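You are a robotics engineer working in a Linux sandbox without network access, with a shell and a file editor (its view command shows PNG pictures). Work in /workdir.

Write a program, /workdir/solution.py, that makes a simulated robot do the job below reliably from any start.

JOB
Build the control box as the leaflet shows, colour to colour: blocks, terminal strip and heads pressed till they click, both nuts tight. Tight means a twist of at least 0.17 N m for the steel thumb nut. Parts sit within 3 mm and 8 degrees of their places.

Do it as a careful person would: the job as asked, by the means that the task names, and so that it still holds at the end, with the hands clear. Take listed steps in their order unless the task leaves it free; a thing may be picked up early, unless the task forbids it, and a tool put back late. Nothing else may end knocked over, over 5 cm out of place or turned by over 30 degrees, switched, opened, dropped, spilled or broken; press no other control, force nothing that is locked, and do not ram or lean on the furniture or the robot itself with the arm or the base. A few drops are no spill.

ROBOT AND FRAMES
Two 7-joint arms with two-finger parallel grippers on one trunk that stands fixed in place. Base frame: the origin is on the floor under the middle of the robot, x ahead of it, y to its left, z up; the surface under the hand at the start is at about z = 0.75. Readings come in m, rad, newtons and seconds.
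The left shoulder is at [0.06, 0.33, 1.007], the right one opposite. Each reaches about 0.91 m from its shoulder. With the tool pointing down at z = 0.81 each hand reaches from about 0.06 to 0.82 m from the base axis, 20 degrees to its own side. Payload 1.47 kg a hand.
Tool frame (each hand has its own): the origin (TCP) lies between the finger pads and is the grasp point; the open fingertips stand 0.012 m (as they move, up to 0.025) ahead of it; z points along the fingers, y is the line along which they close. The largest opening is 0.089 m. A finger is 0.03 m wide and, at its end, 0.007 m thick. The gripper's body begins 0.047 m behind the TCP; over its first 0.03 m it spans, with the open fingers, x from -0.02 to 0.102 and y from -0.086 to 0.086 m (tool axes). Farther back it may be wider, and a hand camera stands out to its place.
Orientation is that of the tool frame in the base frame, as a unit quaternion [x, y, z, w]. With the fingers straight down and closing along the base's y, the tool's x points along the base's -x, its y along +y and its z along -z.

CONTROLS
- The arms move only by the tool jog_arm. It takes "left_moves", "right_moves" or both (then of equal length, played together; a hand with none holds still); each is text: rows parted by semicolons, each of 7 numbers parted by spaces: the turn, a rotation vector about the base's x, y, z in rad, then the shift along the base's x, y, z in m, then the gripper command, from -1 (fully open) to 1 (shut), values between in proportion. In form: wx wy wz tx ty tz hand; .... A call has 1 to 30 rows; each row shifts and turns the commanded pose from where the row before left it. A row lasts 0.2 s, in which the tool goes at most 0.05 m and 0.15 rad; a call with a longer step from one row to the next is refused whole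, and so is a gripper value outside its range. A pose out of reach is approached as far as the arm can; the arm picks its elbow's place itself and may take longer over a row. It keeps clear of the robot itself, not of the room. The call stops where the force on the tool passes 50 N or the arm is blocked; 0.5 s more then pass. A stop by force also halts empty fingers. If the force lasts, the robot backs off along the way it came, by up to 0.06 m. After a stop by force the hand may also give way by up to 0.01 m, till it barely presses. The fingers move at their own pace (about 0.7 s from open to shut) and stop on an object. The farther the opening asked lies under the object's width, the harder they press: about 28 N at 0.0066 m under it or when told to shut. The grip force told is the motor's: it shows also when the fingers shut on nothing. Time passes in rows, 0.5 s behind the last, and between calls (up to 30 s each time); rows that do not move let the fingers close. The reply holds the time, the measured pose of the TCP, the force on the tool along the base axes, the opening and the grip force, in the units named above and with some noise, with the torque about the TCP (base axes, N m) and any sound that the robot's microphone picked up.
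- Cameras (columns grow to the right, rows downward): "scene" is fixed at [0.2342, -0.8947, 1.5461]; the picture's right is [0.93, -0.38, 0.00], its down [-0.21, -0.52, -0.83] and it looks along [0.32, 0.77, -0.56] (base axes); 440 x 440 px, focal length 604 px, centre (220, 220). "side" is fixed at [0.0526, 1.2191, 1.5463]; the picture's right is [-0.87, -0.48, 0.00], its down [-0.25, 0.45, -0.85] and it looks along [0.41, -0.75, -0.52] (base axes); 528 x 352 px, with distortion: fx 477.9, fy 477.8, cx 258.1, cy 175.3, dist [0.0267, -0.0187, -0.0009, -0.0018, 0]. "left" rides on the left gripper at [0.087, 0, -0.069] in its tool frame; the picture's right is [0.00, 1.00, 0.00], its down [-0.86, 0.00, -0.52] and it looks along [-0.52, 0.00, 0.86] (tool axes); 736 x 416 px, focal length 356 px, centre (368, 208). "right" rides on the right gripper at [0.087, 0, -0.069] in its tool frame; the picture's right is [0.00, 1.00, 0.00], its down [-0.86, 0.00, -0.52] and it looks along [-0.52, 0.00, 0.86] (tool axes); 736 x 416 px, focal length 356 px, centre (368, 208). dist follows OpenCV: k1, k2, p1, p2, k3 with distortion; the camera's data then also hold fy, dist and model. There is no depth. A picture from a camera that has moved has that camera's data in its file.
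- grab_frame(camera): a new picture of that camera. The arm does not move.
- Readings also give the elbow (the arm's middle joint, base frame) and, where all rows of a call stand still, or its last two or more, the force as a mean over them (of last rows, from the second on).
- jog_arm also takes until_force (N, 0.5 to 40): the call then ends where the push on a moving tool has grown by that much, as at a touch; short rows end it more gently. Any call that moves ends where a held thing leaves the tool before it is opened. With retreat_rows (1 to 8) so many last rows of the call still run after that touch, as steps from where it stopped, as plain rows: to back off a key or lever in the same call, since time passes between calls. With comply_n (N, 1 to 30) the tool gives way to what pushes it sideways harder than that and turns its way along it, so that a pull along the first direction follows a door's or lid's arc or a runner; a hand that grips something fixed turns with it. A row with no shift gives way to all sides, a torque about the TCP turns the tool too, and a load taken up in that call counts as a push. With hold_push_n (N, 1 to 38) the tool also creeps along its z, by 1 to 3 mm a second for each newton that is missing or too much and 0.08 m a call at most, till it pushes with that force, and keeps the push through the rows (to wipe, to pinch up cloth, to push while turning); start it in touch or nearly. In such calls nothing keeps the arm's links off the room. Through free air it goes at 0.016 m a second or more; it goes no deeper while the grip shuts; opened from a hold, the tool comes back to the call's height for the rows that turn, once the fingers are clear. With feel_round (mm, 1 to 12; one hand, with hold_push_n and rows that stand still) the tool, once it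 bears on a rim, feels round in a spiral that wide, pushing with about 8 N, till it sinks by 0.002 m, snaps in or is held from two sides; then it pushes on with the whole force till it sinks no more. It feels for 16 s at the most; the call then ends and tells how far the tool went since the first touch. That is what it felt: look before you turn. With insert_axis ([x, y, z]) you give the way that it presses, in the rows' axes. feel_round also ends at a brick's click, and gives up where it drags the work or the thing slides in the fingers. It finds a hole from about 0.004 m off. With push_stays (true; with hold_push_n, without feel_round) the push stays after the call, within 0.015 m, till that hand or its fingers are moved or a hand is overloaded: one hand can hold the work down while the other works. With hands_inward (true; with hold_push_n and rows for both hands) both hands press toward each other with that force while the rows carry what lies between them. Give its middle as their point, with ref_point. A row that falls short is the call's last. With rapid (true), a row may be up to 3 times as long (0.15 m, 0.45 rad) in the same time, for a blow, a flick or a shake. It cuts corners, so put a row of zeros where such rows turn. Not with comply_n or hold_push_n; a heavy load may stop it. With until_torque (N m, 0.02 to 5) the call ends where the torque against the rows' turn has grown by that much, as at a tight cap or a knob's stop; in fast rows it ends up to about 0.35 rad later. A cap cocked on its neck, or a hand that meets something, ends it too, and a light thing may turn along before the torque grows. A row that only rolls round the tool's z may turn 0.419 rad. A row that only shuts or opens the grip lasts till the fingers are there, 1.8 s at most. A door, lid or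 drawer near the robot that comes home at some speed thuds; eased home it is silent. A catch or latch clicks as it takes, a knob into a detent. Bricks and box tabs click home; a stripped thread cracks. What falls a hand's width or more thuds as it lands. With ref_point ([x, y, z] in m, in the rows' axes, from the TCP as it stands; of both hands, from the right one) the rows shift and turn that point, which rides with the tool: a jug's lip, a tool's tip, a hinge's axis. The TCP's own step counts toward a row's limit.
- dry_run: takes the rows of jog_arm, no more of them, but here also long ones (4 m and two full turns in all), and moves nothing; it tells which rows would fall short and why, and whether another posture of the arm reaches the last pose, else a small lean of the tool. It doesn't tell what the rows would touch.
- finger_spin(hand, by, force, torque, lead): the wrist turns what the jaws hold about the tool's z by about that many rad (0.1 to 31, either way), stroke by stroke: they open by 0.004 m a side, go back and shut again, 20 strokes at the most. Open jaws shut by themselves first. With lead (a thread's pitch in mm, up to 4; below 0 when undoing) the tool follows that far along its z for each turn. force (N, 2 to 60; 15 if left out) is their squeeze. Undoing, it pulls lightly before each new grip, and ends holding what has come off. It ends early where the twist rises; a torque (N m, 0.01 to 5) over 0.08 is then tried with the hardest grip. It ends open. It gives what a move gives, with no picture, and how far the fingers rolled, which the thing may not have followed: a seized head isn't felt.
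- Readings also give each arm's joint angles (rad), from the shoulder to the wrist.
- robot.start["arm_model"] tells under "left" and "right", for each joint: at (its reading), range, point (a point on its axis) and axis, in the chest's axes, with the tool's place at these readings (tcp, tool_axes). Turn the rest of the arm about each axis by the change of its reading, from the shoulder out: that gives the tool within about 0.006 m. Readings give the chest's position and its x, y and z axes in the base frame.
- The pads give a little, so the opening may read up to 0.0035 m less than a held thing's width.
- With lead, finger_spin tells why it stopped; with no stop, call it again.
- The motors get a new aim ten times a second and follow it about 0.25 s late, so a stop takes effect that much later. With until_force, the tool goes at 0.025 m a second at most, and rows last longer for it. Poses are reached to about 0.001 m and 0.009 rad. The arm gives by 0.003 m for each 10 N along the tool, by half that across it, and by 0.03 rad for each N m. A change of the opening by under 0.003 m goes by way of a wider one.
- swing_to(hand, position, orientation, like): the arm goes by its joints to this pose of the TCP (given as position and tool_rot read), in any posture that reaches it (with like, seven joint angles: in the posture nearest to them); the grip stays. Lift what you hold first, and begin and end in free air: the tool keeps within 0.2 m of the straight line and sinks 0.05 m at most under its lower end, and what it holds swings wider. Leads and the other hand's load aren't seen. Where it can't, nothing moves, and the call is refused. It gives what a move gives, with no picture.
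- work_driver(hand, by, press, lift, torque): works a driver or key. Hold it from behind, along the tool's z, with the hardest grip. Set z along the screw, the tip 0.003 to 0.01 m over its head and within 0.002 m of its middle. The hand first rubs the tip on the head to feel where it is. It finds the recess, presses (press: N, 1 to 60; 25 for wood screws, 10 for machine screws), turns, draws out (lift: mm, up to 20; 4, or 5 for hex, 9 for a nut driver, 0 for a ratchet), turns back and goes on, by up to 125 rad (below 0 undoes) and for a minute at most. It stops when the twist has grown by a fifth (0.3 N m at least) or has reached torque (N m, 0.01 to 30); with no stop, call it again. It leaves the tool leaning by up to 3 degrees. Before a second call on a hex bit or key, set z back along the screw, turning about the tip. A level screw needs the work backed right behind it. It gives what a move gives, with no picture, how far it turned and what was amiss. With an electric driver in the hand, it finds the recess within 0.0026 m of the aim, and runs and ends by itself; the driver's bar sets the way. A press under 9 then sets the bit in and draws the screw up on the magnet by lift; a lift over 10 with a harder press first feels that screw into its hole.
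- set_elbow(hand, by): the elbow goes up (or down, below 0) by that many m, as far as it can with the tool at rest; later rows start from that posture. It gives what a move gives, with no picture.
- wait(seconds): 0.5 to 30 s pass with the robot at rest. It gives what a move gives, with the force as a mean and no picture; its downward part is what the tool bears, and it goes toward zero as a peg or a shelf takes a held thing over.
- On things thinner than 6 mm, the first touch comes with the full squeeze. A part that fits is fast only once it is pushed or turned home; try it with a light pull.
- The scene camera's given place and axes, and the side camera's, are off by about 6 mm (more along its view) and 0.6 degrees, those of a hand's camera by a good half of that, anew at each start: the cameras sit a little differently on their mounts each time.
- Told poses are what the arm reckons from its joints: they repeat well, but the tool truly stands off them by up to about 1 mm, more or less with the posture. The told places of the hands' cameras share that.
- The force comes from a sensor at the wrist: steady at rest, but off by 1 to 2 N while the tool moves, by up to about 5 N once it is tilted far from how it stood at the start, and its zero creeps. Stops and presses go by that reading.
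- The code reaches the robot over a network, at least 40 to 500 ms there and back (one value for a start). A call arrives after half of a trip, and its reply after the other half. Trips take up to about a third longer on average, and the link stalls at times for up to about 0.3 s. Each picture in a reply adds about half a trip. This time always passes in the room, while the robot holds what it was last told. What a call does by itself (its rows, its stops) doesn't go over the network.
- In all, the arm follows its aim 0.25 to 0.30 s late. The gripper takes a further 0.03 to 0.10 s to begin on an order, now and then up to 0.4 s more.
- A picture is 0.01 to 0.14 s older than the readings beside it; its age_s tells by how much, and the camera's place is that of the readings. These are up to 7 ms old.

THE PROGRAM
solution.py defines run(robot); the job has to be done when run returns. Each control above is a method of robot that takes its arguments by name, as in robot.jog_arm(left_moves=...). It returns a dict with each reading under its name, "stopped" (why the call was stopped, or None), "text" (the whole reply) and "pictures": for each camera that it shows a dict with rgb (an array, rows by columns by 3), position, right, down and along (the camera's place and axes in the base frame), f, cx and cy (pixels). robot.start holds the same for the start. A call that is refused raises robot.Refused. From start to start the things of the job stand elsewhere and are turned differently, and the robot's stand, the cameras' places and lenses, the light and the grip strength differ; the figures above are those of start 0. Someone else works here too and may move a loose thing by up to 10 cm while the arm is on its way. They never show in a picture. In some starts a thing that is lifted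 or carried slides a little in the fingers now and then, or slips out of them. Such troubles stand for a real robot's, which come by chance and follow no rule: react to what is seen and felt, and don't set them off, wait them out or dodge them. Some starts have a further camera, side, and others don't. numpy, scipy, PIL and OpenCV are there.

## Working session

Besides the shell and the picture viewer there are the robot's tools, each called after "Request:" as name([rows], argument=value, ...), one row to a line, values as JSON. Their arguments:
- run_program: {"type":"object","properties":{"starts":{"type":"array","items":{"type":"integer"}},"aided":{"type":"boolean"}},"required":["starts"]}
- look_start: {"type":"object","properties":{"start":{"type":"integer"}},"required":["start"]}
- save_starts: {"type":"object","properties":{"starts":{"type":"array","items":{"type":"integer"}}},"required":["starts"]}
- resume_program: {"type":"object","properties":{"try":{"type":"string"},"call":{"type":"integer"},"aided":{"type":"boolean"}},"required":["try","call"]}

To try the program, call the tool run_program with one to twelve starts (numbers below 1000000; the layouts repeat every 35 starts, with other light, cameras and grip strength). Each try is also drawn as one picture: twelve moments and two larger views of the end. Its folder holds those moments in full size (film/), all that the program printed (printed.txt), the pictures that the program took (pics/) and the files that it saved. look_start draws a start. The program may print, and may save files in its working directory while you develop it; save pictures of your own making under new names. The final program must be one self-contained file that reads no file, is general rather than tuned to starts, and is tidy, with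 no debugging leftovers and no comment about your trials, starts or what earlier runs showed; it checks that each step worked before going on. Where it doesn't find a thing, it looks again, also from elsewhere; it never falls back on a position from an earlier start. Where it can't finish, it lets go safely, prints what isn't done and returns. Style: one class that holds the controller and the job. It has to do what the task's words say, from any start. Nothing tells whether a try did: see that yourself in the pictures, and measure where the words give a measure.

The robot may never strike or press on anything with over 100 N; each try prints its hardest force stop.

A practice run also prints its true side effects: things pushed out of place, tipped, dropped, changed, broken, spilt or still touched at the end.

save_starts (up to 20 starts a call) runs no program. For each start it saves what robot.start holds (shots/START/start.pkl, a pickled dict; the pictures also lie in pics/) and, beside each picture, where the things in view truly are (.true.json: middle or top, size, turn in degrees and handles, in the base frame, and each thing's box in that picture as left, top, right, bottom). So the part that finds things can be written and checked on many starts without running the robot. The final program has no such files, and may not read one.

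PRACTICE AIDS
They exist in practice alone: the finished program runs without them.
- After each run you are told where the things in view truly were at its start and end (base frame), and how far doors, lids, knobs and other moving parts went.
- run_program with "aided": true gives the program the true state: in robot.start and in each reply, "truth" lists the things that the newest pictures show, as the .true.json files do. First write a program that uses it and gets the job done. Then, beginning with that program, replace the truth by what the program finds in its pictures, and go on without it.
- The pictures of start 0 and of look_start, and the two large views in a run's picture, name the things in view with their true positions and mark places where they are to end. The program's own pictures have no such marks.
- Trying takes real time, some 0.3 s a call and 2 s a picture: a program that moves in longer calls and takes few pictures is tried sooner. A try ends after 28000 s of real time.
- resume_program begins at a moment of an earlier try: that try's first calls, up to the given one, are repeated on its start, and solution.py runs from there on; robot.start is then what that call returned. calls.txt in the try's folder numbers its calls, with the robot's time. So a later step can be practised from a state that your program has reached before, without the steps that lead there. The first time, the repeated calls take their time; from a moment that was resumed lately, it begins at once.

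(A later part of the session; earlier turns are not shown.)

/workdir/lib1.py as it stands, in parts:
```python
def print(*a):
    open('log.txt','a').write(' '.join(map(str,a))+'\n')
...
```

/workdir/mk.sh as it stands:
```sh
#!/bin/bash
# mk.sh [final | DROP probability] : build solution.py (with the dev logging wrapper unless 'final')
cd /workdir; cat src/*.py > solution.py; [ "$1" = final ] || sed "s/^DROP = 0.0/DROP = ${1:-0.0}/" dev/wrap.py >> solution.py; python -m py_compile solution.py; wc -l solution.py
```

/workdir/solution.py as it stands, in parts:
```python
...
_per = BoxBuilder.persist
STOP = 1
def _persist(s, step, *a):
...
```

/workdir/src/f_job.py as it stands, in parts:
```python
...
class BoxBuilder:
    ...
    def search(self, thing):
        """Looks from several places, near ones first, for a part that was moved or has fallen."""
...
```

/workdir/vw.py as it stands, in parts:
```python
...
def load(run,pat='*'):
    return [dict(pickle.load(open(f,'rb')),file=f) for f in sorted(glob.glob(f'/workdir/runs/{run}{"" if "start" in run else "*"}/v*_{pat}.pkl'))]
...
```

```bash
cd /workdir && sed -i 's/^STOP = 1/STOP = 2/' solution.py; sed -E 's/the twist at the wrist rose to the torque asked for/TQ/' runs/030_start67/log.txt | cut -c1-200 | tail -32
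```

```text
    ~ found_seated thumb nut sup 0.14 n 81 (0.5680 -0.0279 0.8113 y-86.1 t0.1) d [ 1.  -0.7  0.  -0.  -0.1  1. ] ERR [ 20.  -78.1  62. ] tilt 0
  found (0.5546 0.1664 0.8018 y-86.1 t1.2)
  pick thumb nut left (0.5546 0.1664 0.8018 y-86.1 t1.2) cost 0.74 lean 0.00 open 38 w 24 -> 
      #360 jog_a l  t 934.6 [0.526, 0.1666, 0.969] F [0.2, -0.9, 0.7] gap 0.0887 q -0.5 -0.3 0.9 2.4 0.1 0.5 0.3  
      #361 jog_a l  t 939.3 [0.5541, 0.1668, 0.8513] F [-0.1, -0.3, 0.2] gap 0.0377 q -0.3 0.4 0.7 2.0 -0.3 0.9 -1.0  
    #363 look 
    ~ found_seated thumb nut sup 0.78 n 79 (0.5542 0.1659 0.8046 y-86.1 t1.2) d [-15.7 -13.   -0.   -0.4   0.2   0.5] ERR [-0.9 -0.1  1.3] tilt 0
    ~ found_seated thumb nut sup 0.77 n 79 (0.5543 0.1659 0.8047 y-86.1 t1.3) d [-15.5 -14.   -0.   -0.4   0.2  -2.5] ERR [-1.  -0.1  1.4] tilt 0
    ~ found_seated thumb nut sup 0.25 n 81 (0.5544 0.1659 0.8119 y-86.1 t0.3) d [-4.   2.6 -0.  -0.3  0.2  1.8] ERR [-1.  -0.4  8.6] tilt 0
    ~ found_seated thumb nut sup 0.00 n 0 (0.5680 -0.0278 0.8042 y-86.1 t0.1) d [0. 0. 0. 0. 0. 0.] ERR [78.1 20.3 54.9] tilt 0
    ~ found_seated thumb nut sup 0.00 n 0 (0.5680 -0.0278 0.8072 y-86.1 t0.1) d [0. 0. 0. 0. 0. 0.] ERR [78.1 20.3 57.9] tilt 0
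    ~ found_seated thumb nut sup 0.00 n 0 (0.5680 -0.0278 0.8102 y-86.1 t0.1) d [0. 0. 0. 0. 0. 0.] ERR [78.1 20.3 60.9] tilt 0
    ~ locate cover sup 0.80 n 176 (0.5607 0.0690 0.7740 y-86.0 t0.1) d [-1.4  0.2  1.  -0.6  0.1 -0. ] ERR [ 0.1  0.3 -0. ] tilt 0
      #364 jog_a l 5 t 942.0 [0.5539, 0.1659, 0.8481] F [0.1, -0.4, 0.7] gap 0.0377 q -0.3 0.4 0.7 2.0 -0.3 0.8 -1.0  
      #365 jog_a l 5 t 943.5 [0.5529, 0.1663, 0.8338] F [0.0, -0.5, 0.2] gap 0.0377 q -0.3 0.4 0.7 2.0 -0.4 0.8 -1.0  
      #366 jog_a l  t 944.8 [0.5536, 0.1661, 0.8341] F [1.6, -1.0, 0.3] gap 0.0235 q -0.3 0.4 0.7 2.0 -0.4 0.8 -1.0  
      #367 jog_a l  t 945.8 [0.5536, 0.1656, 0.8341] F [0.9, -1.4, 0.3] gap 0.0235 q -0.3 0.4 0.7 2.0 -0.4 0.8 -1.0 stopped in row 2 (left hand): the torque grew by the amount asked; the commanded pos
      #368 jog_a l  t 947.1 [0.5536, 0.1666, 0.8341] F [0.2, -0.7, -0.1] gap 0.0309 q -0.3 0.4 0.7 2.0 -0.4 0.8 -1.0  
      #369 jog_a l 4 t 948.2 [0.5535, 0.1665, 0.8318] F [-0.1, -0.7, 0.0] gap 0.0309 q -0.3 0.4 0.7 2.0 -0.4 0.8 -1.0  
      #370 jog_a l  t 949.5 [0.5535, 0.1668, 0.8319] F [0.2, -0.7, 0.4] gap 0.0309 q -0.2 0.4 0.6 2.0 -0.3 0.8 -0.6  
      #371 finge l  t 960.8 [0.5536, 0.1664, 0.832] F [0.2, -0.7, 0.3] gap 0.036 q -0.2 0.4 0.6 2.0 -0.3 0.8 -0.6 TQ {'fingers rolled': 0.0, 'strokes': 2}
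      #372 jog_a l  t 962.1 [0.5536, 0.1664, 0.832] F [0.3, -0.5, 0.3] gap 0.0309 q -0.2 0.4 0.6 2.0 -0.3 0.8 -0.6  
      #373 jog_a l 4 t 963.0 [0.5536, 0.1664, 0.832] F [0.0, -0.7, 0.4] gap 0.0309 q -0.2 0.4 0.6 2.0 -0.3 0.8 -0.6  
      #374 jog_a l  t 963.9 [0.5536, 0.1664, 0.8321] F [-0.1, -0.6, 0.5] gap 0.0309 q -0.2 0.4 0.6 2.0 -0.3 0.8 -0.6  
      #375 finge l  t 975.1 [0.5538, 0.1661, 0.832] F [-0.1, -0.8, 0.3] gap 0.036 q -0.2 0.4 0.6 2.0 -0.3 0.8 -0.6 TQ {'fingers rolled': 0.017, 'strokes': 2}
      #376 jog_a l  t 976.8 [0.5535, 0.1667, 0.8638] F [-0.1, -0.3, 0.1] gap 0.036 q -0.3 0.3 0.6 2.0 -0.2 0.9 -0.6  
    #378 look 
    ~ locate cover sup 0.83 n 262 (0.5606 0.0690 0.7743 y-86.1 t0.1) d [-1.4 -1.2 -2.  -0.1 -0.1  0.3] ERR [0.2 0.4 0.3] tilt 0
    ~ confirm thumb nut sup 0.81 n 77 (0.5542 0.1661 0.8048 y-86.1 t0.9) d [-13.5   1.   -0.    0.2   0.3   0.7] ERR [-0.8  0.2  1.5] tilt 0
      #379 jog_a l  t 983.5 [0.3393, 0.6833, 1.0763] F [0.0, -0.5, 0.4] gap 0.036 q -1.0 -0.1 0.0 1.8 0.0 1.4 -0.0  
      #380 swing l  t 984.5 [0.3396, 0.6822, 1.0774] F [-0.2, -0.4, 0.0] gap 0.036 q -0.9 -0.1 0.0 1.8 0.0 1.4 -0.0  
END t 984.5 cpu 2.658894307
```

Request:
resume_program(try="029_start67", call=353, aided=true)

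```text
start 67: the program ran to its end; ended at 1203 s after 142 calls; force stops 0; side effects: none; picture: runs/031_start67/film.png
truly, at the start (base frame, m): control box base middle [0.561, 0.068, 0.781], turned -87.0 degrees; cable gland middle [0.6, 0.38, 0.758], turned 105.0 degrees; control box cover middle [0.687, 0.353, 0.775], turned 103.0 degrees; button collar middle [0.477, -0.204, 0.755], turned 86.0 degrees; plunger middle [0.694, 0.067, 0.77], turned -142.0 degrees; button collar middle [0.622, -0.409, 0.755], turned -161.0 degrees; plunger middle [0.563, -0.36, 0.77], turned 147.0 degrees; button collar middle [0.644, -0.113, 0.755], turned -72.0 degrees; pilot lamp middle [0.482, -0.404, 0.77], turned 101.0 degrees; contact block middle [0.463, -0.019, 0.768], turned 116.0 degrees; contact block middle [0.59, 0.282, 0.768], turned -108.0 degrees; contact block middle [0.474, 0.069, 0.768], turned 119.0 degrees; terminal strip middle [0.503, 0.286, 0.766], turned -11.0 degrees; steel thumb nut middle [0.517, -0.136, 0.757], turned -134.0 degrees; steel thumb nut middle [0.588, -0.106, 0.757], turned 84.0 degrees; stop mushroom middle [0.644, 0.089, 0.767], turned -169.0 degrees
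truly, at the end (base frame, m): control box base middle [0.56, 0.069, 0.781], turned -86.0 degrees; cable gland middle [0.569, -0.06, 0.765], turned -86.0 degrees; control box cover middle [0.56, 0.068, 0.799], turned -86.0 degrees; button collar middle [0.477, -0.204, 0.755], turned 86.0 degrees; plunger middle [0.694, 0.067, 0.77], turned -142.0 degrees; button collar middle [0.622, -0.409, 0.755], turned -161.0 degrees; plunger middle [0.563, -0.36, 0.77], turned 147.0 degrees; button collar middle [0.644, -0.113, 0.755], turned -72.0 degrees; pilot lamp middle [0.482, -0.404, 0.77], turned 101.0 degrees; steel thumb nut middle [0.553, 0.165, 0.811], turned -167.0 degrees; steel thumb nut middle [0.567, -0.028, 0.811], turned 54.0 degrees; stop mushroom middle [0.644, 0.089, 0.767], turned -169.0 degrees; start button head middle [0.646, 0.01, 0.762], turned -141.0 degrees; lamp lens middle [0.411, -0.286, 0.766], turned 109.0 degrees
Stopped, as dev stop. Not done: collar, collar, collar, plunger, plunger, pilot lamp, mushroom head, start head, lamp lens.
```

```bash
cd /workdir && sed -E 's/the twist at the wrist rose to the torque asked for/TQ/; s/ +/ /g' runs/031_start67/log.txt | awk '/x97/{f=1} f' | cut -c1-170 | awk 'NR>18 && (NR<42 || NR>68)'
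```

```text
 #393 jog_a l t 1002.4 [0.5671, -0.0276, 0.8504] F [-0.3, -0.8, -0.4] gap 0.0241 q 0.2 0.7 0.5 1.5 -0.4 1.1 -0.1 
 #394 jog_a l t 1003.5 [0.5687, -0.0285, 0.8477] F [0.3, -0.3, -0.2] gap 0.0241 q 0.2 0.7 0.5 1.5 -0.4 1.1 -0.1 
 #395 jog_a l t 1004.6 [0.5671, -0.0279, 0.845] F [0.3, -0.8, -0.4] gap 0.0241 q 0.2 0.7 0.5 1.5 -0.4 1.1 -0.1 
 #396 jog_a l 3 t 1006.4 [0.5675, -0.0282, 0.8396] F [-0.2, -0.8, 0.5] gap 0.0241 q 0.2 0.7 0.5 1.5 -0.4 1.0 -0.1 stopped in row 4 (left hand): TOUCH 
 #397 jog_a l t 1008.3 [0.5665, -0.0273, 0.8392] F [-2.8, -0.1, 0.4] gap 0.0241 q -0.0 0.8 0.9 1.5 -0.7 1.1 -2.1 
 #398 jog_a l t 1009.6 [0.5673, -0.0283, 0.8396] F [-0.3, -0.7, 0.3] gap 0.0313 q -0.0 0.8 0.9 1.5 -0.7 1.1 -2.0 
 #399 jog_a l 4 t 1010.6 [0.5673, -0.0283, 0.8395] F [-0.3, -0.7, 0.0] gap 0.0313 q -0.0 0.8 0.9 1.5 -0.7 1.1 -2.0 
 #400 jog_a l t 1013.1 [0.5669, -0.028, 0.8392] F [-0.3, -0.8, -0.3] gap 0.0309 q 0.4 0.7 0.3 1.5 -0.2 1.0 1.1 
 #401 jog_a l t 1014.4 [0.5673, -0.0275, 0.8393] F [-0.7, 2.0, 0.9] gap 0.0241 q 0.4 0.7 0.3 1.5 -0.2 1.0 1.1 
 #402 jog_a l t 1016.5 [0.5669, -0.0276, 0.8389] F [0.2, 0.6, 0.5] gap 0.0241 q 0.1 0.8 0.8 1.5 -0.6 1.1 -1.4 
 #403 jog_a l t 1017.9 [0.5669, -0.0277, 0.8389] F [0.0, -0.5, 0.0] gap 0.0303 q 0.1 0.8 0.8 1.5 -0.6 1.1 -1.4 
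 #404 jog_a l 4 t 1018.8 [0.5669, -0.0277, 0.8389] F [0.0, -0.6, 0.0] gap 0.0303 q 0.1 0.8 0.8 1.5 -0.6 1.1 -1.4 
 #405 jog_a l t 1021.0 [0.5671, -0.0283, 0.8391] F [0.1, -0.7, -0.1] gap 0.0303 q 0.4 0.6 0.2 1.5 -0.2 1.0 1.2 
 #406 jog_a l t 1022.4 [0.5671, -0.0277, 0.839] F [-0.3, -0.3, 0.2] gap 0.0241 q 0.4 0.6 0.2 1.5 -0.2 1.0 1.2 
 #407 jog_a l t 1024.5 [0.5674, -0.0276, 0.8384] F [-0.2, 1.2, 0.4] gap 0.0235 q 0.1 0.8 0.7 1.5 -0.6 1.1 -1.4 
 #408 jog_a l t 1025.8 [0.5671, -0.028, 0.839] F [-0.2, -0.7, 0.2] gap 0.0313 q 0.1 0.8 0.7 1.5 -0.6 1.1 -1.4 
 #409 jog_a l 4 t 1026.7 [0.567, -0.028, 0.8382] F [0.0, -0.7, 0.2] gap 0.0313 q 0.1 0.8 0.7 1.5 -0.6 1.1 -1.4 
 #410 jog_a l t 1028.8 [0.5677, -0.0277, 0.8385] F [0.0, -0.6, 0.3] gap 0.0313 q 0.4 0.6 0.2 1.5 -0.2 1.0 1.2 
 #411 jog_a l t 1030.3 [0.5673, -0.028, 0.8383] F [-0.3, -0.6, 0.3] gap 0.0245 q 0.4 0.7 0.2 1.5 -0.2 1.0 1.2 
 #412 jog_a l t 1033.2 [0.5674, -0.0278, 0.8379] F [0.1, -1.0, 0.1] gap 0.0241 q 0.1 0.8 0.7 1.5 -0.6 1.1 -1.4 
 #413 jog_a l t 1035.3 [0.5673, -0.0277, 0.8385] F [-0.2, -0.2, 0.4] gap 0.0303 q 0.1 0.8 0.7 1.5 -0.6 1.1 -1.4 
 #414 jog_a l 4 t 1036.3 [0.5672, -0.0279, 0.8375] F [-0.3, -0.3, 0.4] gap 0.0303 q 0.1 0.8 0.7 1.5 -0.6 1.1 -1.4 
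 #415 jog_a l t 1038.4 [0.5673, -0.0277, 0.8377] F [-0.2, -0.5, 0.4] gap 0.0303 q 0.4 0.7 0.2 1.5 -0.2 1.0 1.2 
 #442 jog_a l t 1085.6 [0.5671, -0.0283, 0.8354] F [-1.2, -0.5, 0.3] gap 0.0235 q 0.1 0.8 0.7 1.5 -0.6 1.1 -1.4 
 #443 jog_a l t 1086.9 [0.5674, -0.0283, 0.8356] F [-0.3, -0.4, 0.0] gap 0.0313 q 0.1 0.8 0.7 1.5 -0.6 1.1 -1.4 
 #444 jog_a l 4 t 1087.9 [0.5674, -0.0283, 0.8356] F [-0.6, -0.6, 0.2] gap 0.0313 q 0.1 0.8 0.7 1.5 -0.6 1.1 -1.4 
 #445 jog_a l t 1090.1 [0.5673, -0.0283, 0.8352] F [-0.4, -0.8, -0.4] gap 0.0313 q 0.4 0.7 0.2 1.5 -0.2 1.0 1.2 
 #446 jog_a l t 1091.6 [0.5674, -0.0282, 0.8353] F [-0.1, -0.7, 0.1] gap 0.0241 q 0.4 0.7 0.2 1.5 -0.2 1.0 1.2 
 #447 jog_a l t 1093.8 [0.5672, -0.0281, 0.835] F [-0.3, -0.4, 0.1] gap 0.0235 q 0.1 0.8 0.7 1.5 -0.6 1.1 -1.3 
 #448 jog_a l t 1095.1 [0.5673, -0.0281, 0.835] F [-0.4, -0.1, -0.1] gap 0.0313 q 0.1 0.8 0.7 1.5 -0.6 1.1 -1.3 
 #449 jog_a l 4 t 1096.0 [0.5672, -0.0281, 0.8349] F [-0.3, -0.3, -0.1] gap 0.0313 q 0.1 0.8 0.7 1.5 -0.6 1.1 -1.3 
 #450 jog_a l t 1098.3 [0.5673, -0.0285, 0.8355] F [-0.7, -0.4, 0.3] gap 0.0313 q 0.4 0.7 0.2 1.5 -0.2 1.0 1.2 
 #451 jog_a l t 1099.8 [0.5674, -0.0282, 0.8354] F [-1.3, 0.1, 1.1] gap 0.0241 q 0.4 0.7 0.2 1.5 -0.2 1.0 1.2 
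 #452 jog_a l t 1101.9 [0.5672, -0.0281, 0.8351] F [-0.9, -0.4, 0.6] gap 0.0235 q 0.1 0.8 0.7 1.5 -0.6 1.1 -1.4 
 #453 jog_a l t 1103.2 [0.5672, -0.0281, 0.8351] F [-0.4, -0.6, 0.6] gap 0.0313 q 0.1 0.8 0.7 1.5 -0.6 1.1 -1.4 
 #454 jog_a l 4 t 1104.1 [0.5672, -0.0281, 0.8351] F [-0.4, -0.7, 0.4] gap 0.0313 q 0.1 0.8 0.7 1.5 -0.6 1.1 -1.4 
 #455 jog_a l t 1106.2 [0.5679, -0.0278, 0.8343] F [-0.3, -0.4, 0.0] gap 0.0313 q 0.4 0.7 0.2 1.5 -0.2 1.0 1.2 
 #456 jog_a l t 1107.8 [0.5671, -0.0277, 0.8349] F [-0.5, 0.1, 0.1] gap 0.0241 q 0.4 0.7 0.2 1.5 -0.2 1.0 1.2 
 #457 jog_a l t 1109.9 [0.5671, -0.0274, 0.8346] F [-0.5, 1.6, 0.1] gap 0.0235 q 0.1 0.8 0.7 1.5 -0.6 1.1 -1.4 
 #458 jog_a l t 1111.2 [0.5672, -0.0278, 0.8346] F [-0.2, -0.3, 0.3] gap 0.0313 q 0.1 0.8 0.7 1.5 -0.6 1.1 -1.4 
 #459 jog_a l 4 t 1112.1 [0.5671, -0.0278, 0.8347] F [-0.2, -0.3, 0.1] gap 0.0313 q 0.1 0.8 0.7 1.5 -0.6 1.1 -1.4 
 #460 jog_a l t 1114.2 [0.5673, -0.0274, 0.8345] F [-0.1, -0.2, 0.1] gap 0.0313 q 0.4 0.7 0.2 1.5 -0.2 1.0 1.2 
 #461 jog_a l t 1115.8 [0.5673, -0.0276, 0.834] F [-0.7, 0.1, 0.3] gap 0.0241 q 0.4 0.7 0.2 1.5 -0.2 1.0 1.2 
 #462 jog_a l t 1116.7 [0.5673, -0.0277, 0.834] F [-0.1, 0.2, 0.4] gap 0.0241 q 0.4 0.7 0.3 1.5 -0.2 1.0 1.1 
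 #463 jog_a l t 1118.0 [0.5673, -0.0277, 0.834] F [0.0, -0.1, 0.4] gap 0.0303 q 0.4 0.7 0.3 1.5 -0.2 1.0 1.1 
 #464 jog_a l 4 t 1118.9 [0.5673, -0.0277, 0.834] F [0.0, -0.1, 0.5] gap 0.0303 q 0.4 0.7 0.3 1.5 -0.2 1.0 1.1 
 #465 jog_a l t 1119.8 [0.5675, -0.0278, 0.8341] F [-0.9, -0.1, 0.2] gap 0.0309 q 0.5 0.7 0.2 1.5 -0.1 1.0 1.4 
 #466 jog_a l t 1121.2 [0.5671, -0.0276, 0.8343] F [-0.6, -0.4, 0.4] gap 0.0241 q 0.5 0.6 0.2 1.5 -0.1 1.0 1.4 
 #467 jog_a l t 1122.5 [0.5671, -0.0276, 0.8344] F [-0.5, -0.5, 0.3] gap 0.0303 q 0.5 0.6 0.2 1.5 -0.1 1.0 1.4 
 #468 jog_a l 4 t 1123.6 [0.5672, -0.0276, 0.8317] F [-0.3, -0.5, 0.4] gap 0.0303 q 0.5 0.7 0.2 1.5 -0.1 1.0 1.4 
 #469 jog_a l t 1125.5 [0.5677, -0.0277, 0.8312] F [0.0, -0.6, 0.3] gap 0.0303 q 0.2 0.7 0.5 1.5 -0.4 1.0 -0.3 
 #470 finge l t 1131.8 [0.5675, -0.0277, 0.8317] F [0.1, -0.3, 0.2] gap 0.0371 q 0.2 0.7 0.6 1.5 -0.5 1.0 -1.0 {'fingers rolled': 0.803, 'strokes': 1}
 #471 jog_a l t 1133.1 [0.5675, -0.0278, 0.8317] F [0.1, -0.4, 0.2] gap 0.0303 q 0.2 0.7 0.6 1.5 -0.5 1.0 -1.0 
 #472 jog_a l 4 t 1134.0 [0.5675, -0.0278, 0.8317] F [0.2, -0.6, 0.0] gap 0.0303 q 0.2 0.7 0.6 1.5 -0.5 1.0 -1.0 
 #473 jog_a l t 1135.1 [0.568, -0.0273, 0.8317] F [-0.3, -0.4, 0.6] gap 0.0303 q 0.3 0.7 0.4 1.5 -0.3 1.0 -0.3 
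 #474 finge l t 1141.4 [0.5673, -0.028, 0.8317] F [-0.1, -0.2, 0.4] gap 0.036 q 0.2 0.7 0.5 1.5 -0.4 1.0 -1.0 {'fingers rolled': 0.803, 'strokes': 1}
 #475 jog_a l t 1142.7 [0.5673, -0.028, 0.8317] F [-0.2, -0.3, 0.6] gap 0.0309 q 0.2 0.7 0.5 1.5 -0.4 1.0 -1.0 
 #476 jog_a l 4 t 1143.6 [0.5673, -0.028, 0.8317] F [-0.2, -0.2, 0.8] gap 0.0309 q 0.2 0.7 0.5 1.5 -0.4 1.0 -1.0 
 #477 jog_a l t 1144.9 [0.5674, -0.0275, 0.8319] F [0.0, -0.5, 0.3] gap 0.0309 q 0.3 0.7 0.4 1.5 -0.3 1.0 -0.3 
 #478 finge l t 1150.9 [0.5674, -0.0283, 0.8318] F [0.0, -0.3, 0.1] gap 0.0371 q 0.2 0.7 0.5 1.5 -0.4 1.0 -1.1 {'fingers rolled': 0.803, 'strokes': 1}
 #479 jog_a l t 1152.2 [0.5674, -0.0282, 0.8318] F [0.0, -0.4, 0.0] gap 0.0303 q 0.2 0.7 0.5 1.5 -0.4 1.0 -1.1 
 #480 jog_a l 4 t 1153.1 [0.5674, -0.0282, 0.8318] F [-0.3, -0.2, 0.0] gap 0.0303 q 0.2 0.7 0.5 1.5 -0.4 1.0 -1.1 
 #481 jog_a l t 1154.2 [0.5665, -0.0289, 0.8321] F [-0.1, -0.7, 0.1] gap 0.0303 q 0.4 0.7 0.3 1.5 -0.3 1.0 -0.3 
 #482 finge l t 1160.3 [0.5668, -0.0284, 0.832] F [0.3, -0.3, -0.1] gap 0.0367 q 0.2 0.7 0.5 1.5 -0.4 1.0 -1.1 {'fingers rolled': 0.803, 'strokes': 1}
 #483 jog_a l t 1161.7 [0.5668, -0.0284, 0.8321] F [0.2, -0.2, -0.1] gap 0.0309 q 0.2 0.7 0.5 1.5 -0.4 1.0 -1.1 
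 #484 jog_a l 4 t 1162.6 [0.5668, -0.0284, 0.832] F [0.2, -0.4, 0.1] gap 0.0309 q 0.2 0.7 0.5 1.5 -0.4 1.0 -1.1 
 #485 jog_a l t 1163.9 [0.5674, -0.0282, 0.832] F [-0.4, 0.0, 0.4] gap 0.0309 q 0.4 0.7 0.3 1.5 -0.3 1.0 -0.3 
 #486 finge l t 1176.4 [0.567, -0.0289, 0.8316] F [-0.1, -0.7, 0.3] gap 0.0371 q 0.3 0.7 0.4 1.5 -0.3 1.0 -0.7 TQ {'fingers rolled': 0.332, 'strokes': 2}
 #487 jog_a l t 1177.7 [0.567, -0.0289, 0.8316] F [-0.2, -0.6, 0.2] gap 0.0303 q 0.3 0.7 0.4 1.5 -0.3 1.0 -0.7 
 #488 jog_a l 4 t 1178.6 [0.567, -0.0288, 0.8316] F [-0.4, -0.4, 0.1] gap 0.0303 q 0.3 0.7 0.4 1.5 -0.3 1.0 -0.7 
 #489 jog_a l t 1179.8 [0.5671, -0.0285, 0.8315] F [0.2, -0.1, 0.2] gap 0.0303 q 0.4 0.7 0.3 1.5 -0.3 1.0 -0.3 
 #490 finge l t 1192.6 [0.567, -0.0289, 0.8316] F [-0.1, -0.2, 0.0] gap 0.0367 q 0.3 0.7 0.4 1.5 -0.3 1.0 -0.6 TQ {'fingers rolled': 0.262, 'strokes': 2}
 #491 jog_a l t 1194.3 [0.5673, -0.0288, 0.8648] F [0.0, -0.4, 0.2] gap 0.036 q 0.3 0.6 0.4 1.5 -0.3 1.1 -0.6 
 #493 look 
 ~ locate cover sup 0.90 n 300 (0.5602 0.0679 0.7737 y-86.2 t0.0) d [-0. -0.6 -3.1 -0.5 -1.3 -0.3] ERR [-0.2 -0.2 -0.3] tilt 0
 ~ confirm thumb nut sup 0.80 n 82 (0.5669 -0.0287 0.8043 y-86.2 t0.8) d [-11.2 8.6 -0. 0.2 0.2 0.6] ERR [-0.6 0.1 1. ] tilt 0
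 #494 jog_a l t 1202.1 [0.339, 0.6823, 1.0762] F [0.3, -0.2, 0.6] gap 0.036 q -0.6 -0.1 -0.3 1.8 -0.0 1.4 0.0 
 #495 swing l t 1203.4 [0.3405, 0.6827, 1.0768] F [-0.1, -0.3, 0.1] gap 0.036 q -0.7 -0.1 -0.2 1.8 -0.0 1.4 0.0 
END t 1203.4 cpu 3.384462321
```

```bash
cd /workdir && export OMP_NUM_THREADS=1; cat > dev/nut.py <<'E'
import sys,glob,pickle,re,numpy as np
def rel(d,n,p):
    v=pickle.load(open(f'{d}/v{n:04d}_look.pkl','rb'));T=v['truth']
    c=[t for t in T if 'cover' in t['name']];u=[t for t in T if 'nut' in t['name']]
    if not c or not u: return np.nan
    u=min(u,key=lambda t:np.linalg.norm(np.array(t['centre'])-p));return u['yaw']-c[0]['yaw']
for pat in sys.argv[1:]:
  for d in sorted(glob.glob(f'/workdir/runs/{pat}_*')):
    out=[];last=None;sp=[]
    for l in open(d+'/log.txt'):
        m=re.match(r'\s+#(\d+) look',l)
        if m:
            if sp and last:
                out.append('%4.0f (%s)'%((rel(d,last,p)-rel(d,int(m[1]),p)+180)%360-180,' '.join(sp[-2:])))
            last=int(m[1]);sp=[]
        elif ' finge ' in l:
            p=np.array(eval(re.search(r'\[[^]]*\]',l)[0]));sp.append(re.search(r"rolled': ([\d.]+)",l)[1][:4]+'T'*('torque asked' in l))
    print(d[-11:],*out)
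E
python dev/nut.py 023 024 028 029 031; tail -2 runs/020_start5/printed.txt
```

```text
023_start11   20 (1.88T 0.01T)   26 (1.76T 0.01T)
023_start12   17 (1.88T 0.01T)   23 (1.74T 0.01T)
023_start14   19 (1.48T 0.0T)   19 (1.39T 0.01T)
023_start15   21 (1.97T 0.01T) -167 (4.01T 0.01T)
023_start16   22 (1.95T 0.01T)   20 (1.1T 0.01T)
/023_start4   19 (1.74T 0.01T)   99 (3.38T 0.01T)
/023_start8   21 (1.79T 0.01T)   19 (1.08T 0.01T)
/023_start9   18 (1.76T 0.01T)   19 (1.44T 0.48T)
024_start18   20 (1.48T 0.01T)  178 (4.41T 0.01T)
024_start19   19 (1.79T 0.01T)   22 (1.46T 0.50T)
024_start21   21 (1.41T 0.01T)   21 (1.85T 0.01T)
024_start24   19 (1.11T 0.01T)   16 (1.97T 0.01T)
024_start25  152 (4.24T 0.01T)   20 (0.69 0.29T)
024_start26  153 (3.14T 0.01T)   21 (1.78T 0.01T)
024_start28   19 (1.39T 0.01T)   19 (1.79T 0.01T)
024_start29 -147 (5.28T 0.01T)   21 (1.1T 0.01T)
024_start30   26 (1.50T 0.01T)   20 (2.04T 0.01T)
024_start32   20 (1.92T 0.01T)   20 (1.95T 0.01T)
024_start33   20 (1.39T 0.48T)   20 (1.86T 0.01T)
024_start34   20 (1.62T 0.01T)   29 (0.0 0.0)
028_start34   23 (0.17T 0.41T)
029_start47  177 (1.37T 0.01T) -179 (1.36T 0.01T)
029_start49   19 (1.58T 0.01T)   20 (0.89T 0.01T)
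029_start53   17 (0.69T 0.01T) -178 (0.01T 0.41T)
029_start63   18 (0.90T 0.01T)   19 (0.69T 0.01T)
029_start65   23 (1.08T 0.01T)   17 (0.71T 0.29T)
029_start67   20 (0.82T 0.01T)   34 (2.00 2.00)
031_start67    2 (0.01T 0.01T)   18 (0.33T 0.26T)
238:3 236:2 236:3 235:3 234:4 233:4 232:4 231:3 231:3 230:5 229:5 228:3 227:6 227:8 226:7 225:5 224:3 223:7 223:6 223:8 223:4 223:8 223:4 222:4 222:2 222:3 222:2 222:3 222:5 222:0 222:7 221:7 221:6 220:9 220:11 219:9 218:11 218:-5 217:0 217:11 216:10 216:14 215:11 215:13 214:17 214:17 213:21 213:18 212:19 211:17 211:14 210:21 210:20 209:20 210:19 209:24 209:24 208:27 208:19 207:18 206:15 207:16 206:13 207:18 207:13 206:15 205:14 206:15 205:13 205:11 206:11 206:10 205:8 205:9 205:8 205:7 206:5 206:1 206:7 205:4 206:3 206:1 206:3 205:-4 205:3 206:6 205:8 206:10 206:12 205:13
205:-17 205:-11 205:-15 206:-22 206:-19 207:-20 209:-17 209:-19 211:-18 212:-16 213:-16 214:-18 215:-13 216:-9 218:-11 219:-7 220:-9 221:-8 222:-11 223:-6 225:-4 226:-5 227:-5 228:-2 229:-4 230:-7 231:-5 233:-6 234:-4 235:-1 236:-4 237:-6 239:-4 240:1 241:0 242:-3 244:-3 245:-3 246:-3 247:0 248:-3 249:1 251:-3 252:-3 253:-3 254:-3 255:0 256:-2 258:-4 259:-3
```

```bash
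cd /workdir && export OMP_NUM_THREADS=1; ls -d runs/*_start5; head -3 runs/020_start5/calls.txt; python dev/nut.py 017 018 021 2>&1 | tail -20; cat > /tmp/n.py <<'E'
import glob,pickle,numpy as np
for d in sorted(glob.glob('/workdir/runs/01*_start5')):
    o=[]
    for f in sorted(glob.glob(d+'/v*_look.pkl')):
        try: T=pickle.load(open(f,'rb'))['truth'] or []
        except Exception as e: continue
        c=[t for t in T if 'cover' in t['name']];u=[t for t in T if 'nut' in t['name'] and t['centre'][2]>.8 and np.hypot(t['centre'][0]-.467,t['centre'][1]-.004)<.01]
        if c and u: o.append((f[-13:-9],u[0]['centre'][2],(u[0]['yaw']-c[0]['yaw'])%360))
    print(d,o[:5])
E
python /tmp/n.py
```

```text
runs/005_start5
runs/012_start5
runs/014_start5
runs/015_start5
runs/016_start5
runs/017_start5
runs/018_start5
runs/019_start5
runs/020_start5
1 1.1 s jog_arm
2 5.2 s swing_to
3 6.6 s jog_arm
Traceback (most recent call last):
  File "/workdir/dev/nut.py", line 10, in <module>
    for l in open(d+'/log.txt'):
             ~~~~^^^^^^^^^^^^^^
FileNotFoundError: [Errno 2] No such file or directory: '/workdir/runs/017_start5/log.txt'
/workdir/runs/012_start5 []
/workdir/runs/014_start5 [('0231', 0.833, 214.0), ('0245', 0.811, 32.0), ('0248', 0.811, 32.0), ('0251', 0.811, 32.0), ('0254', 0.811, 32.0)]
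/workdir/runs/015_start5 []
/workdir/runs/016_start5 []
/workdir/runs/017_start5 []
/workdir/runs/018_start5 [('0235', 0.833, 215.0)]
/workdir/runs/019_start5 []
```

```bash
cd /workdir && cat > solution.py <<'E'
import numpy as np
def run(robot):
    r=robot.wait(seconds=.5);h='left'
    p=np.array(r[h+'_position'])
    def yaw(r):
        n=min([t for t in r['truth'] if 'nut' in t['name']],key=lambda t:np.linalg.norm(t['centre']-p))
        c=[t for t in r['truth'] if 'cover' in t['name']][0]
        return (n['yaw']-c['yaw'])%360,c['yaw']
    r=robot.grab_frame(camera='left');y0=yaw(r)[0]+18
    def J(rows,**k): return robot.jog_arm(left_moves=';'.join(rows),**k)
    def show(tag,r): print(tag,'%d'%(y0-yaw(r)[0]),'box%d'%yaw(r)[1],'%.2f'%r[h+'_torque'][2],'S' if r['stopped'] else '-',r.get('fingers rolled',''),r.get('heard',''),end=' | ')
    def regrip(by=0):
        J(['0 0 0 0 0 0 0.3']*2)
        if by: J(['0 0 %f 0 0 0 0.3'%(by/5)]*5)
        return J(['0 0 0 0 0 0 1']*2)
    print('grip',regrip(.3)['left_finger_force'])
    for rep in range(2):
        for T in (.08,.11,.14,.17,.2,.23,.26):
            show(T,J(['0 0 -0.01 0 0 0 1']*30,until_torque=T));regrip()
        print();show('undo',J(['0 0 0.03 0 0 0 1']*20));regrip()
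    o=[]
    for i in range(45):
        r=J(['0 0 -0.015 0 0 0 1']);o.append('%d:%d'%(y0-yaw(r)[0],r[h+'_torque'][2]*100))
    print(*o)
    show('undo',J(['0 0 0.03 0 0 0 1']*24));regrip()
    for T in (.1,.15,.19,.23,.25,.27,.3,.35):
        r=robot.finger_spin(hand=h,by=.8,force=15,torque=T);show(T,r);J(['0 0 0 0 0 0 0.3']*2);J(['0 0 %f 0 0 0 0.3'%(r['fingers rolled']/5)]*5)
E
tail -3 runs/031_start67/calls.txt; grep -n finger_spin runs/031_start67/calls.txt | tail -1
```

```text
493 1195.7 s grab_frame
494 1202.1 s jog_arm
495 1203.4 s swing_to
490:490 1192.6 s finger_spin
```

Request:
resume_program(try="031_start67", call=490, aided=true)

```text
start 67: the program ran to its end; ended at 1459 s after 125 calls; force stops 0; side effects: none; picture: runs/032_start67/film.png
truly, at the start (base frame, m): control box base middle [0.561, 0.068, 0.781], turned -87.0 degrees; cable gland middle [0.6, 0.38, 0.758], turned 105.0 degrees; control box cover middle [0.687, 0.353, 0.775], turned 103.0 degrees; button collar middle [0.477, -0.204, 0.755], turned 86.0 degrees; plunger middle [0.694, 0.067, 0.77], turned -142.0 degrees; button collar middle [0.622, -0.409, 0.755], turned -161.0 degrees; plunger middle [0.563, -0.36, 0.77], turned 147.0 degrees; button collar middle [0.644, -0.113, 0.755], turned -72.0 degrees; pilot lamp middle [0.482, -0.404, 0.77], turned 101.0 degrees; contact block middle [0.463, -0.019, 0.768], turned 116.0 degrees; contact block middle [0.59, 0.282, 0.768], turned -108.0 degrees; contact block middle [0.474, 0.069, 0.768], turned 119.0 degrees; terminal strip middle [0.503, 0.286, 0.766], turned -11.0 degrees; steel thumb nut middle [0.517, -0.136, 0.757], turned -134.0 degrees; steel thumb nut middle [0.588, -0.106,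 0.757], turned 84.0 degrees; stop mushroom middle [0.644, 0.089, 0.767], turned -169.0 degrees
truly, at the end (base frame, m): control box base middle [0.56, 0.068, 0.781], turned -86.0 degrees; cable gland middle [0.568, -0.061, 0.765], turned -86.0 degrees; control box cover middle [0.56, 0.067, 0.799], turned -86.0 degrees; button collar middle [0.477, -0.204, 0.755], turned 86.0 degrees; plunger middle [0.694, 0.067, 0.77], turned -142.0 degrees; button collar middle [0.622, -0.409, 0.755], turned -161.0 degrees; plunger middle [0.563, -0.36, 0.77], turned 147.0 degrees; button collar middle [0.644, -0.113, 0.755], turned -72.0 degrees; pilot lamp middle [0.482, -0.404, 0.77], turned 101.0 degrees; steel thumb nut middle [0.554, 0.165, 0.811], turned -167.0 degrees; steel thumb nut middle [0.566, -0.028, 0.811], turned 48.0 degrees; stop mushroom middle [0.644, 0.089, 0.767], turned -169.0 degrees; start button head middle [0.646, 0.01, 0.762], turned -141.0 degrees; lamp lens middle [0.411, -0.286, 0.766], turned 109.0 degrees; leaflet middle [0.875, 0.152, 0.883], turned -91.0 degrees
grip 28.1
0.08 18 box-86 -0.05 S   | 0.11 18 box-86 -0.06 S   | 0.14 18 box-86 -0.13 S   | 0.17 18 box-86 -0.16 S   | 0.2 19 box-86 0.07 -   | 0.23 20 box-86 -0.01 S   | 0.26 20 box-86 -0.01 S   | 
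undo -10 box-86 -0.03 -   | 0.08 6 box-86 -0.05 S   | 0.11 8 box-86 -0.03 S   | 0.14 10 box-86 -0.03 S   | 0.17 13 box-86 -0.11 S   | 0.2 16 box-86 -0.03 S   | 0.23 16 box-86 -0.06 S   | 0.26 18 box-86 -0.01 S   | 
undo -12 box-86 -0.04 -   | -12:1 -11:0 -10:0 -9:1 -8:-2 -7:2 -6:1 -5:3 -5:3 -4:1 -3:2 -2:3 -1:3 0:1 0:6 1:4 2:2 3:6 4:8 4:6 5:4 6:6 7:5 8:11 9:9 9:7 10:10 11:12 11:13 12:13 13:8 13:15 14:13 15:18 15:17 16:20 16:16 17:19 17:18 18:14 19:21 19:19 20:26 20:25 21:21
undo -14 box-86 -0.05 -   | 0.1 7 box-86 -0.02 S 0.175  | 0.15 10 box-86 -0.01 S 0.017  | 0.19 16 box-86 -0.01 S 0.017  | 0.23 21 box-86 -0.01 S 0.017  | 0.25 22 box-86 -0.03 S 0.017  | 0.27 22 box-86 -0.01 S 0.017  | 0.3 23 box-86 -0.02 S 0.471  | 0.35 24 box-86 -0.01 - 0.803  |
```

```bash
cd /workdir && export OMP_NUM_THREADS=1; sed -i 's/^TWISTS = .*/TWISTS = (0.27, 0.24, 0.21, 0.19)  # each is over the 0.17 N m asked for; a weak grip slips at the first ones/' src/f_job.py; python - <<'E'
import glob,pickle
o=[]
for d in sorted(glob.glob('/workdir/runs/02[349]_*')):
    F=[]
    for f in sorted(glob.glob(d+'/v*_look.pkl'))[16:22]:
        v=pickle.load(open(f,'rb'));F.append(v['read'][v['hand']+'_finger_force'])
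    o.append('%s:%.0f'%(d.split('start')[1],max(F)))
print(*o)
E
df -h /workdir | tail -1; du -sh runs
```

```text
11:28 12:28 14:28 15:24 16:28 4:24 8:28 9:21 18:28 19:24 21:28 24:28 25:23 26:0 28:26 29:0 30:28 32:28 33:28 34:28 47:28 49:28 53:23 63:28 65:27 67:28
/dev/vda        252G  7.1G   75G   9% /
5.6G	runs
```

```bash
cd /workdir && ./mk.sh
```

```text
1903 solution.py
```

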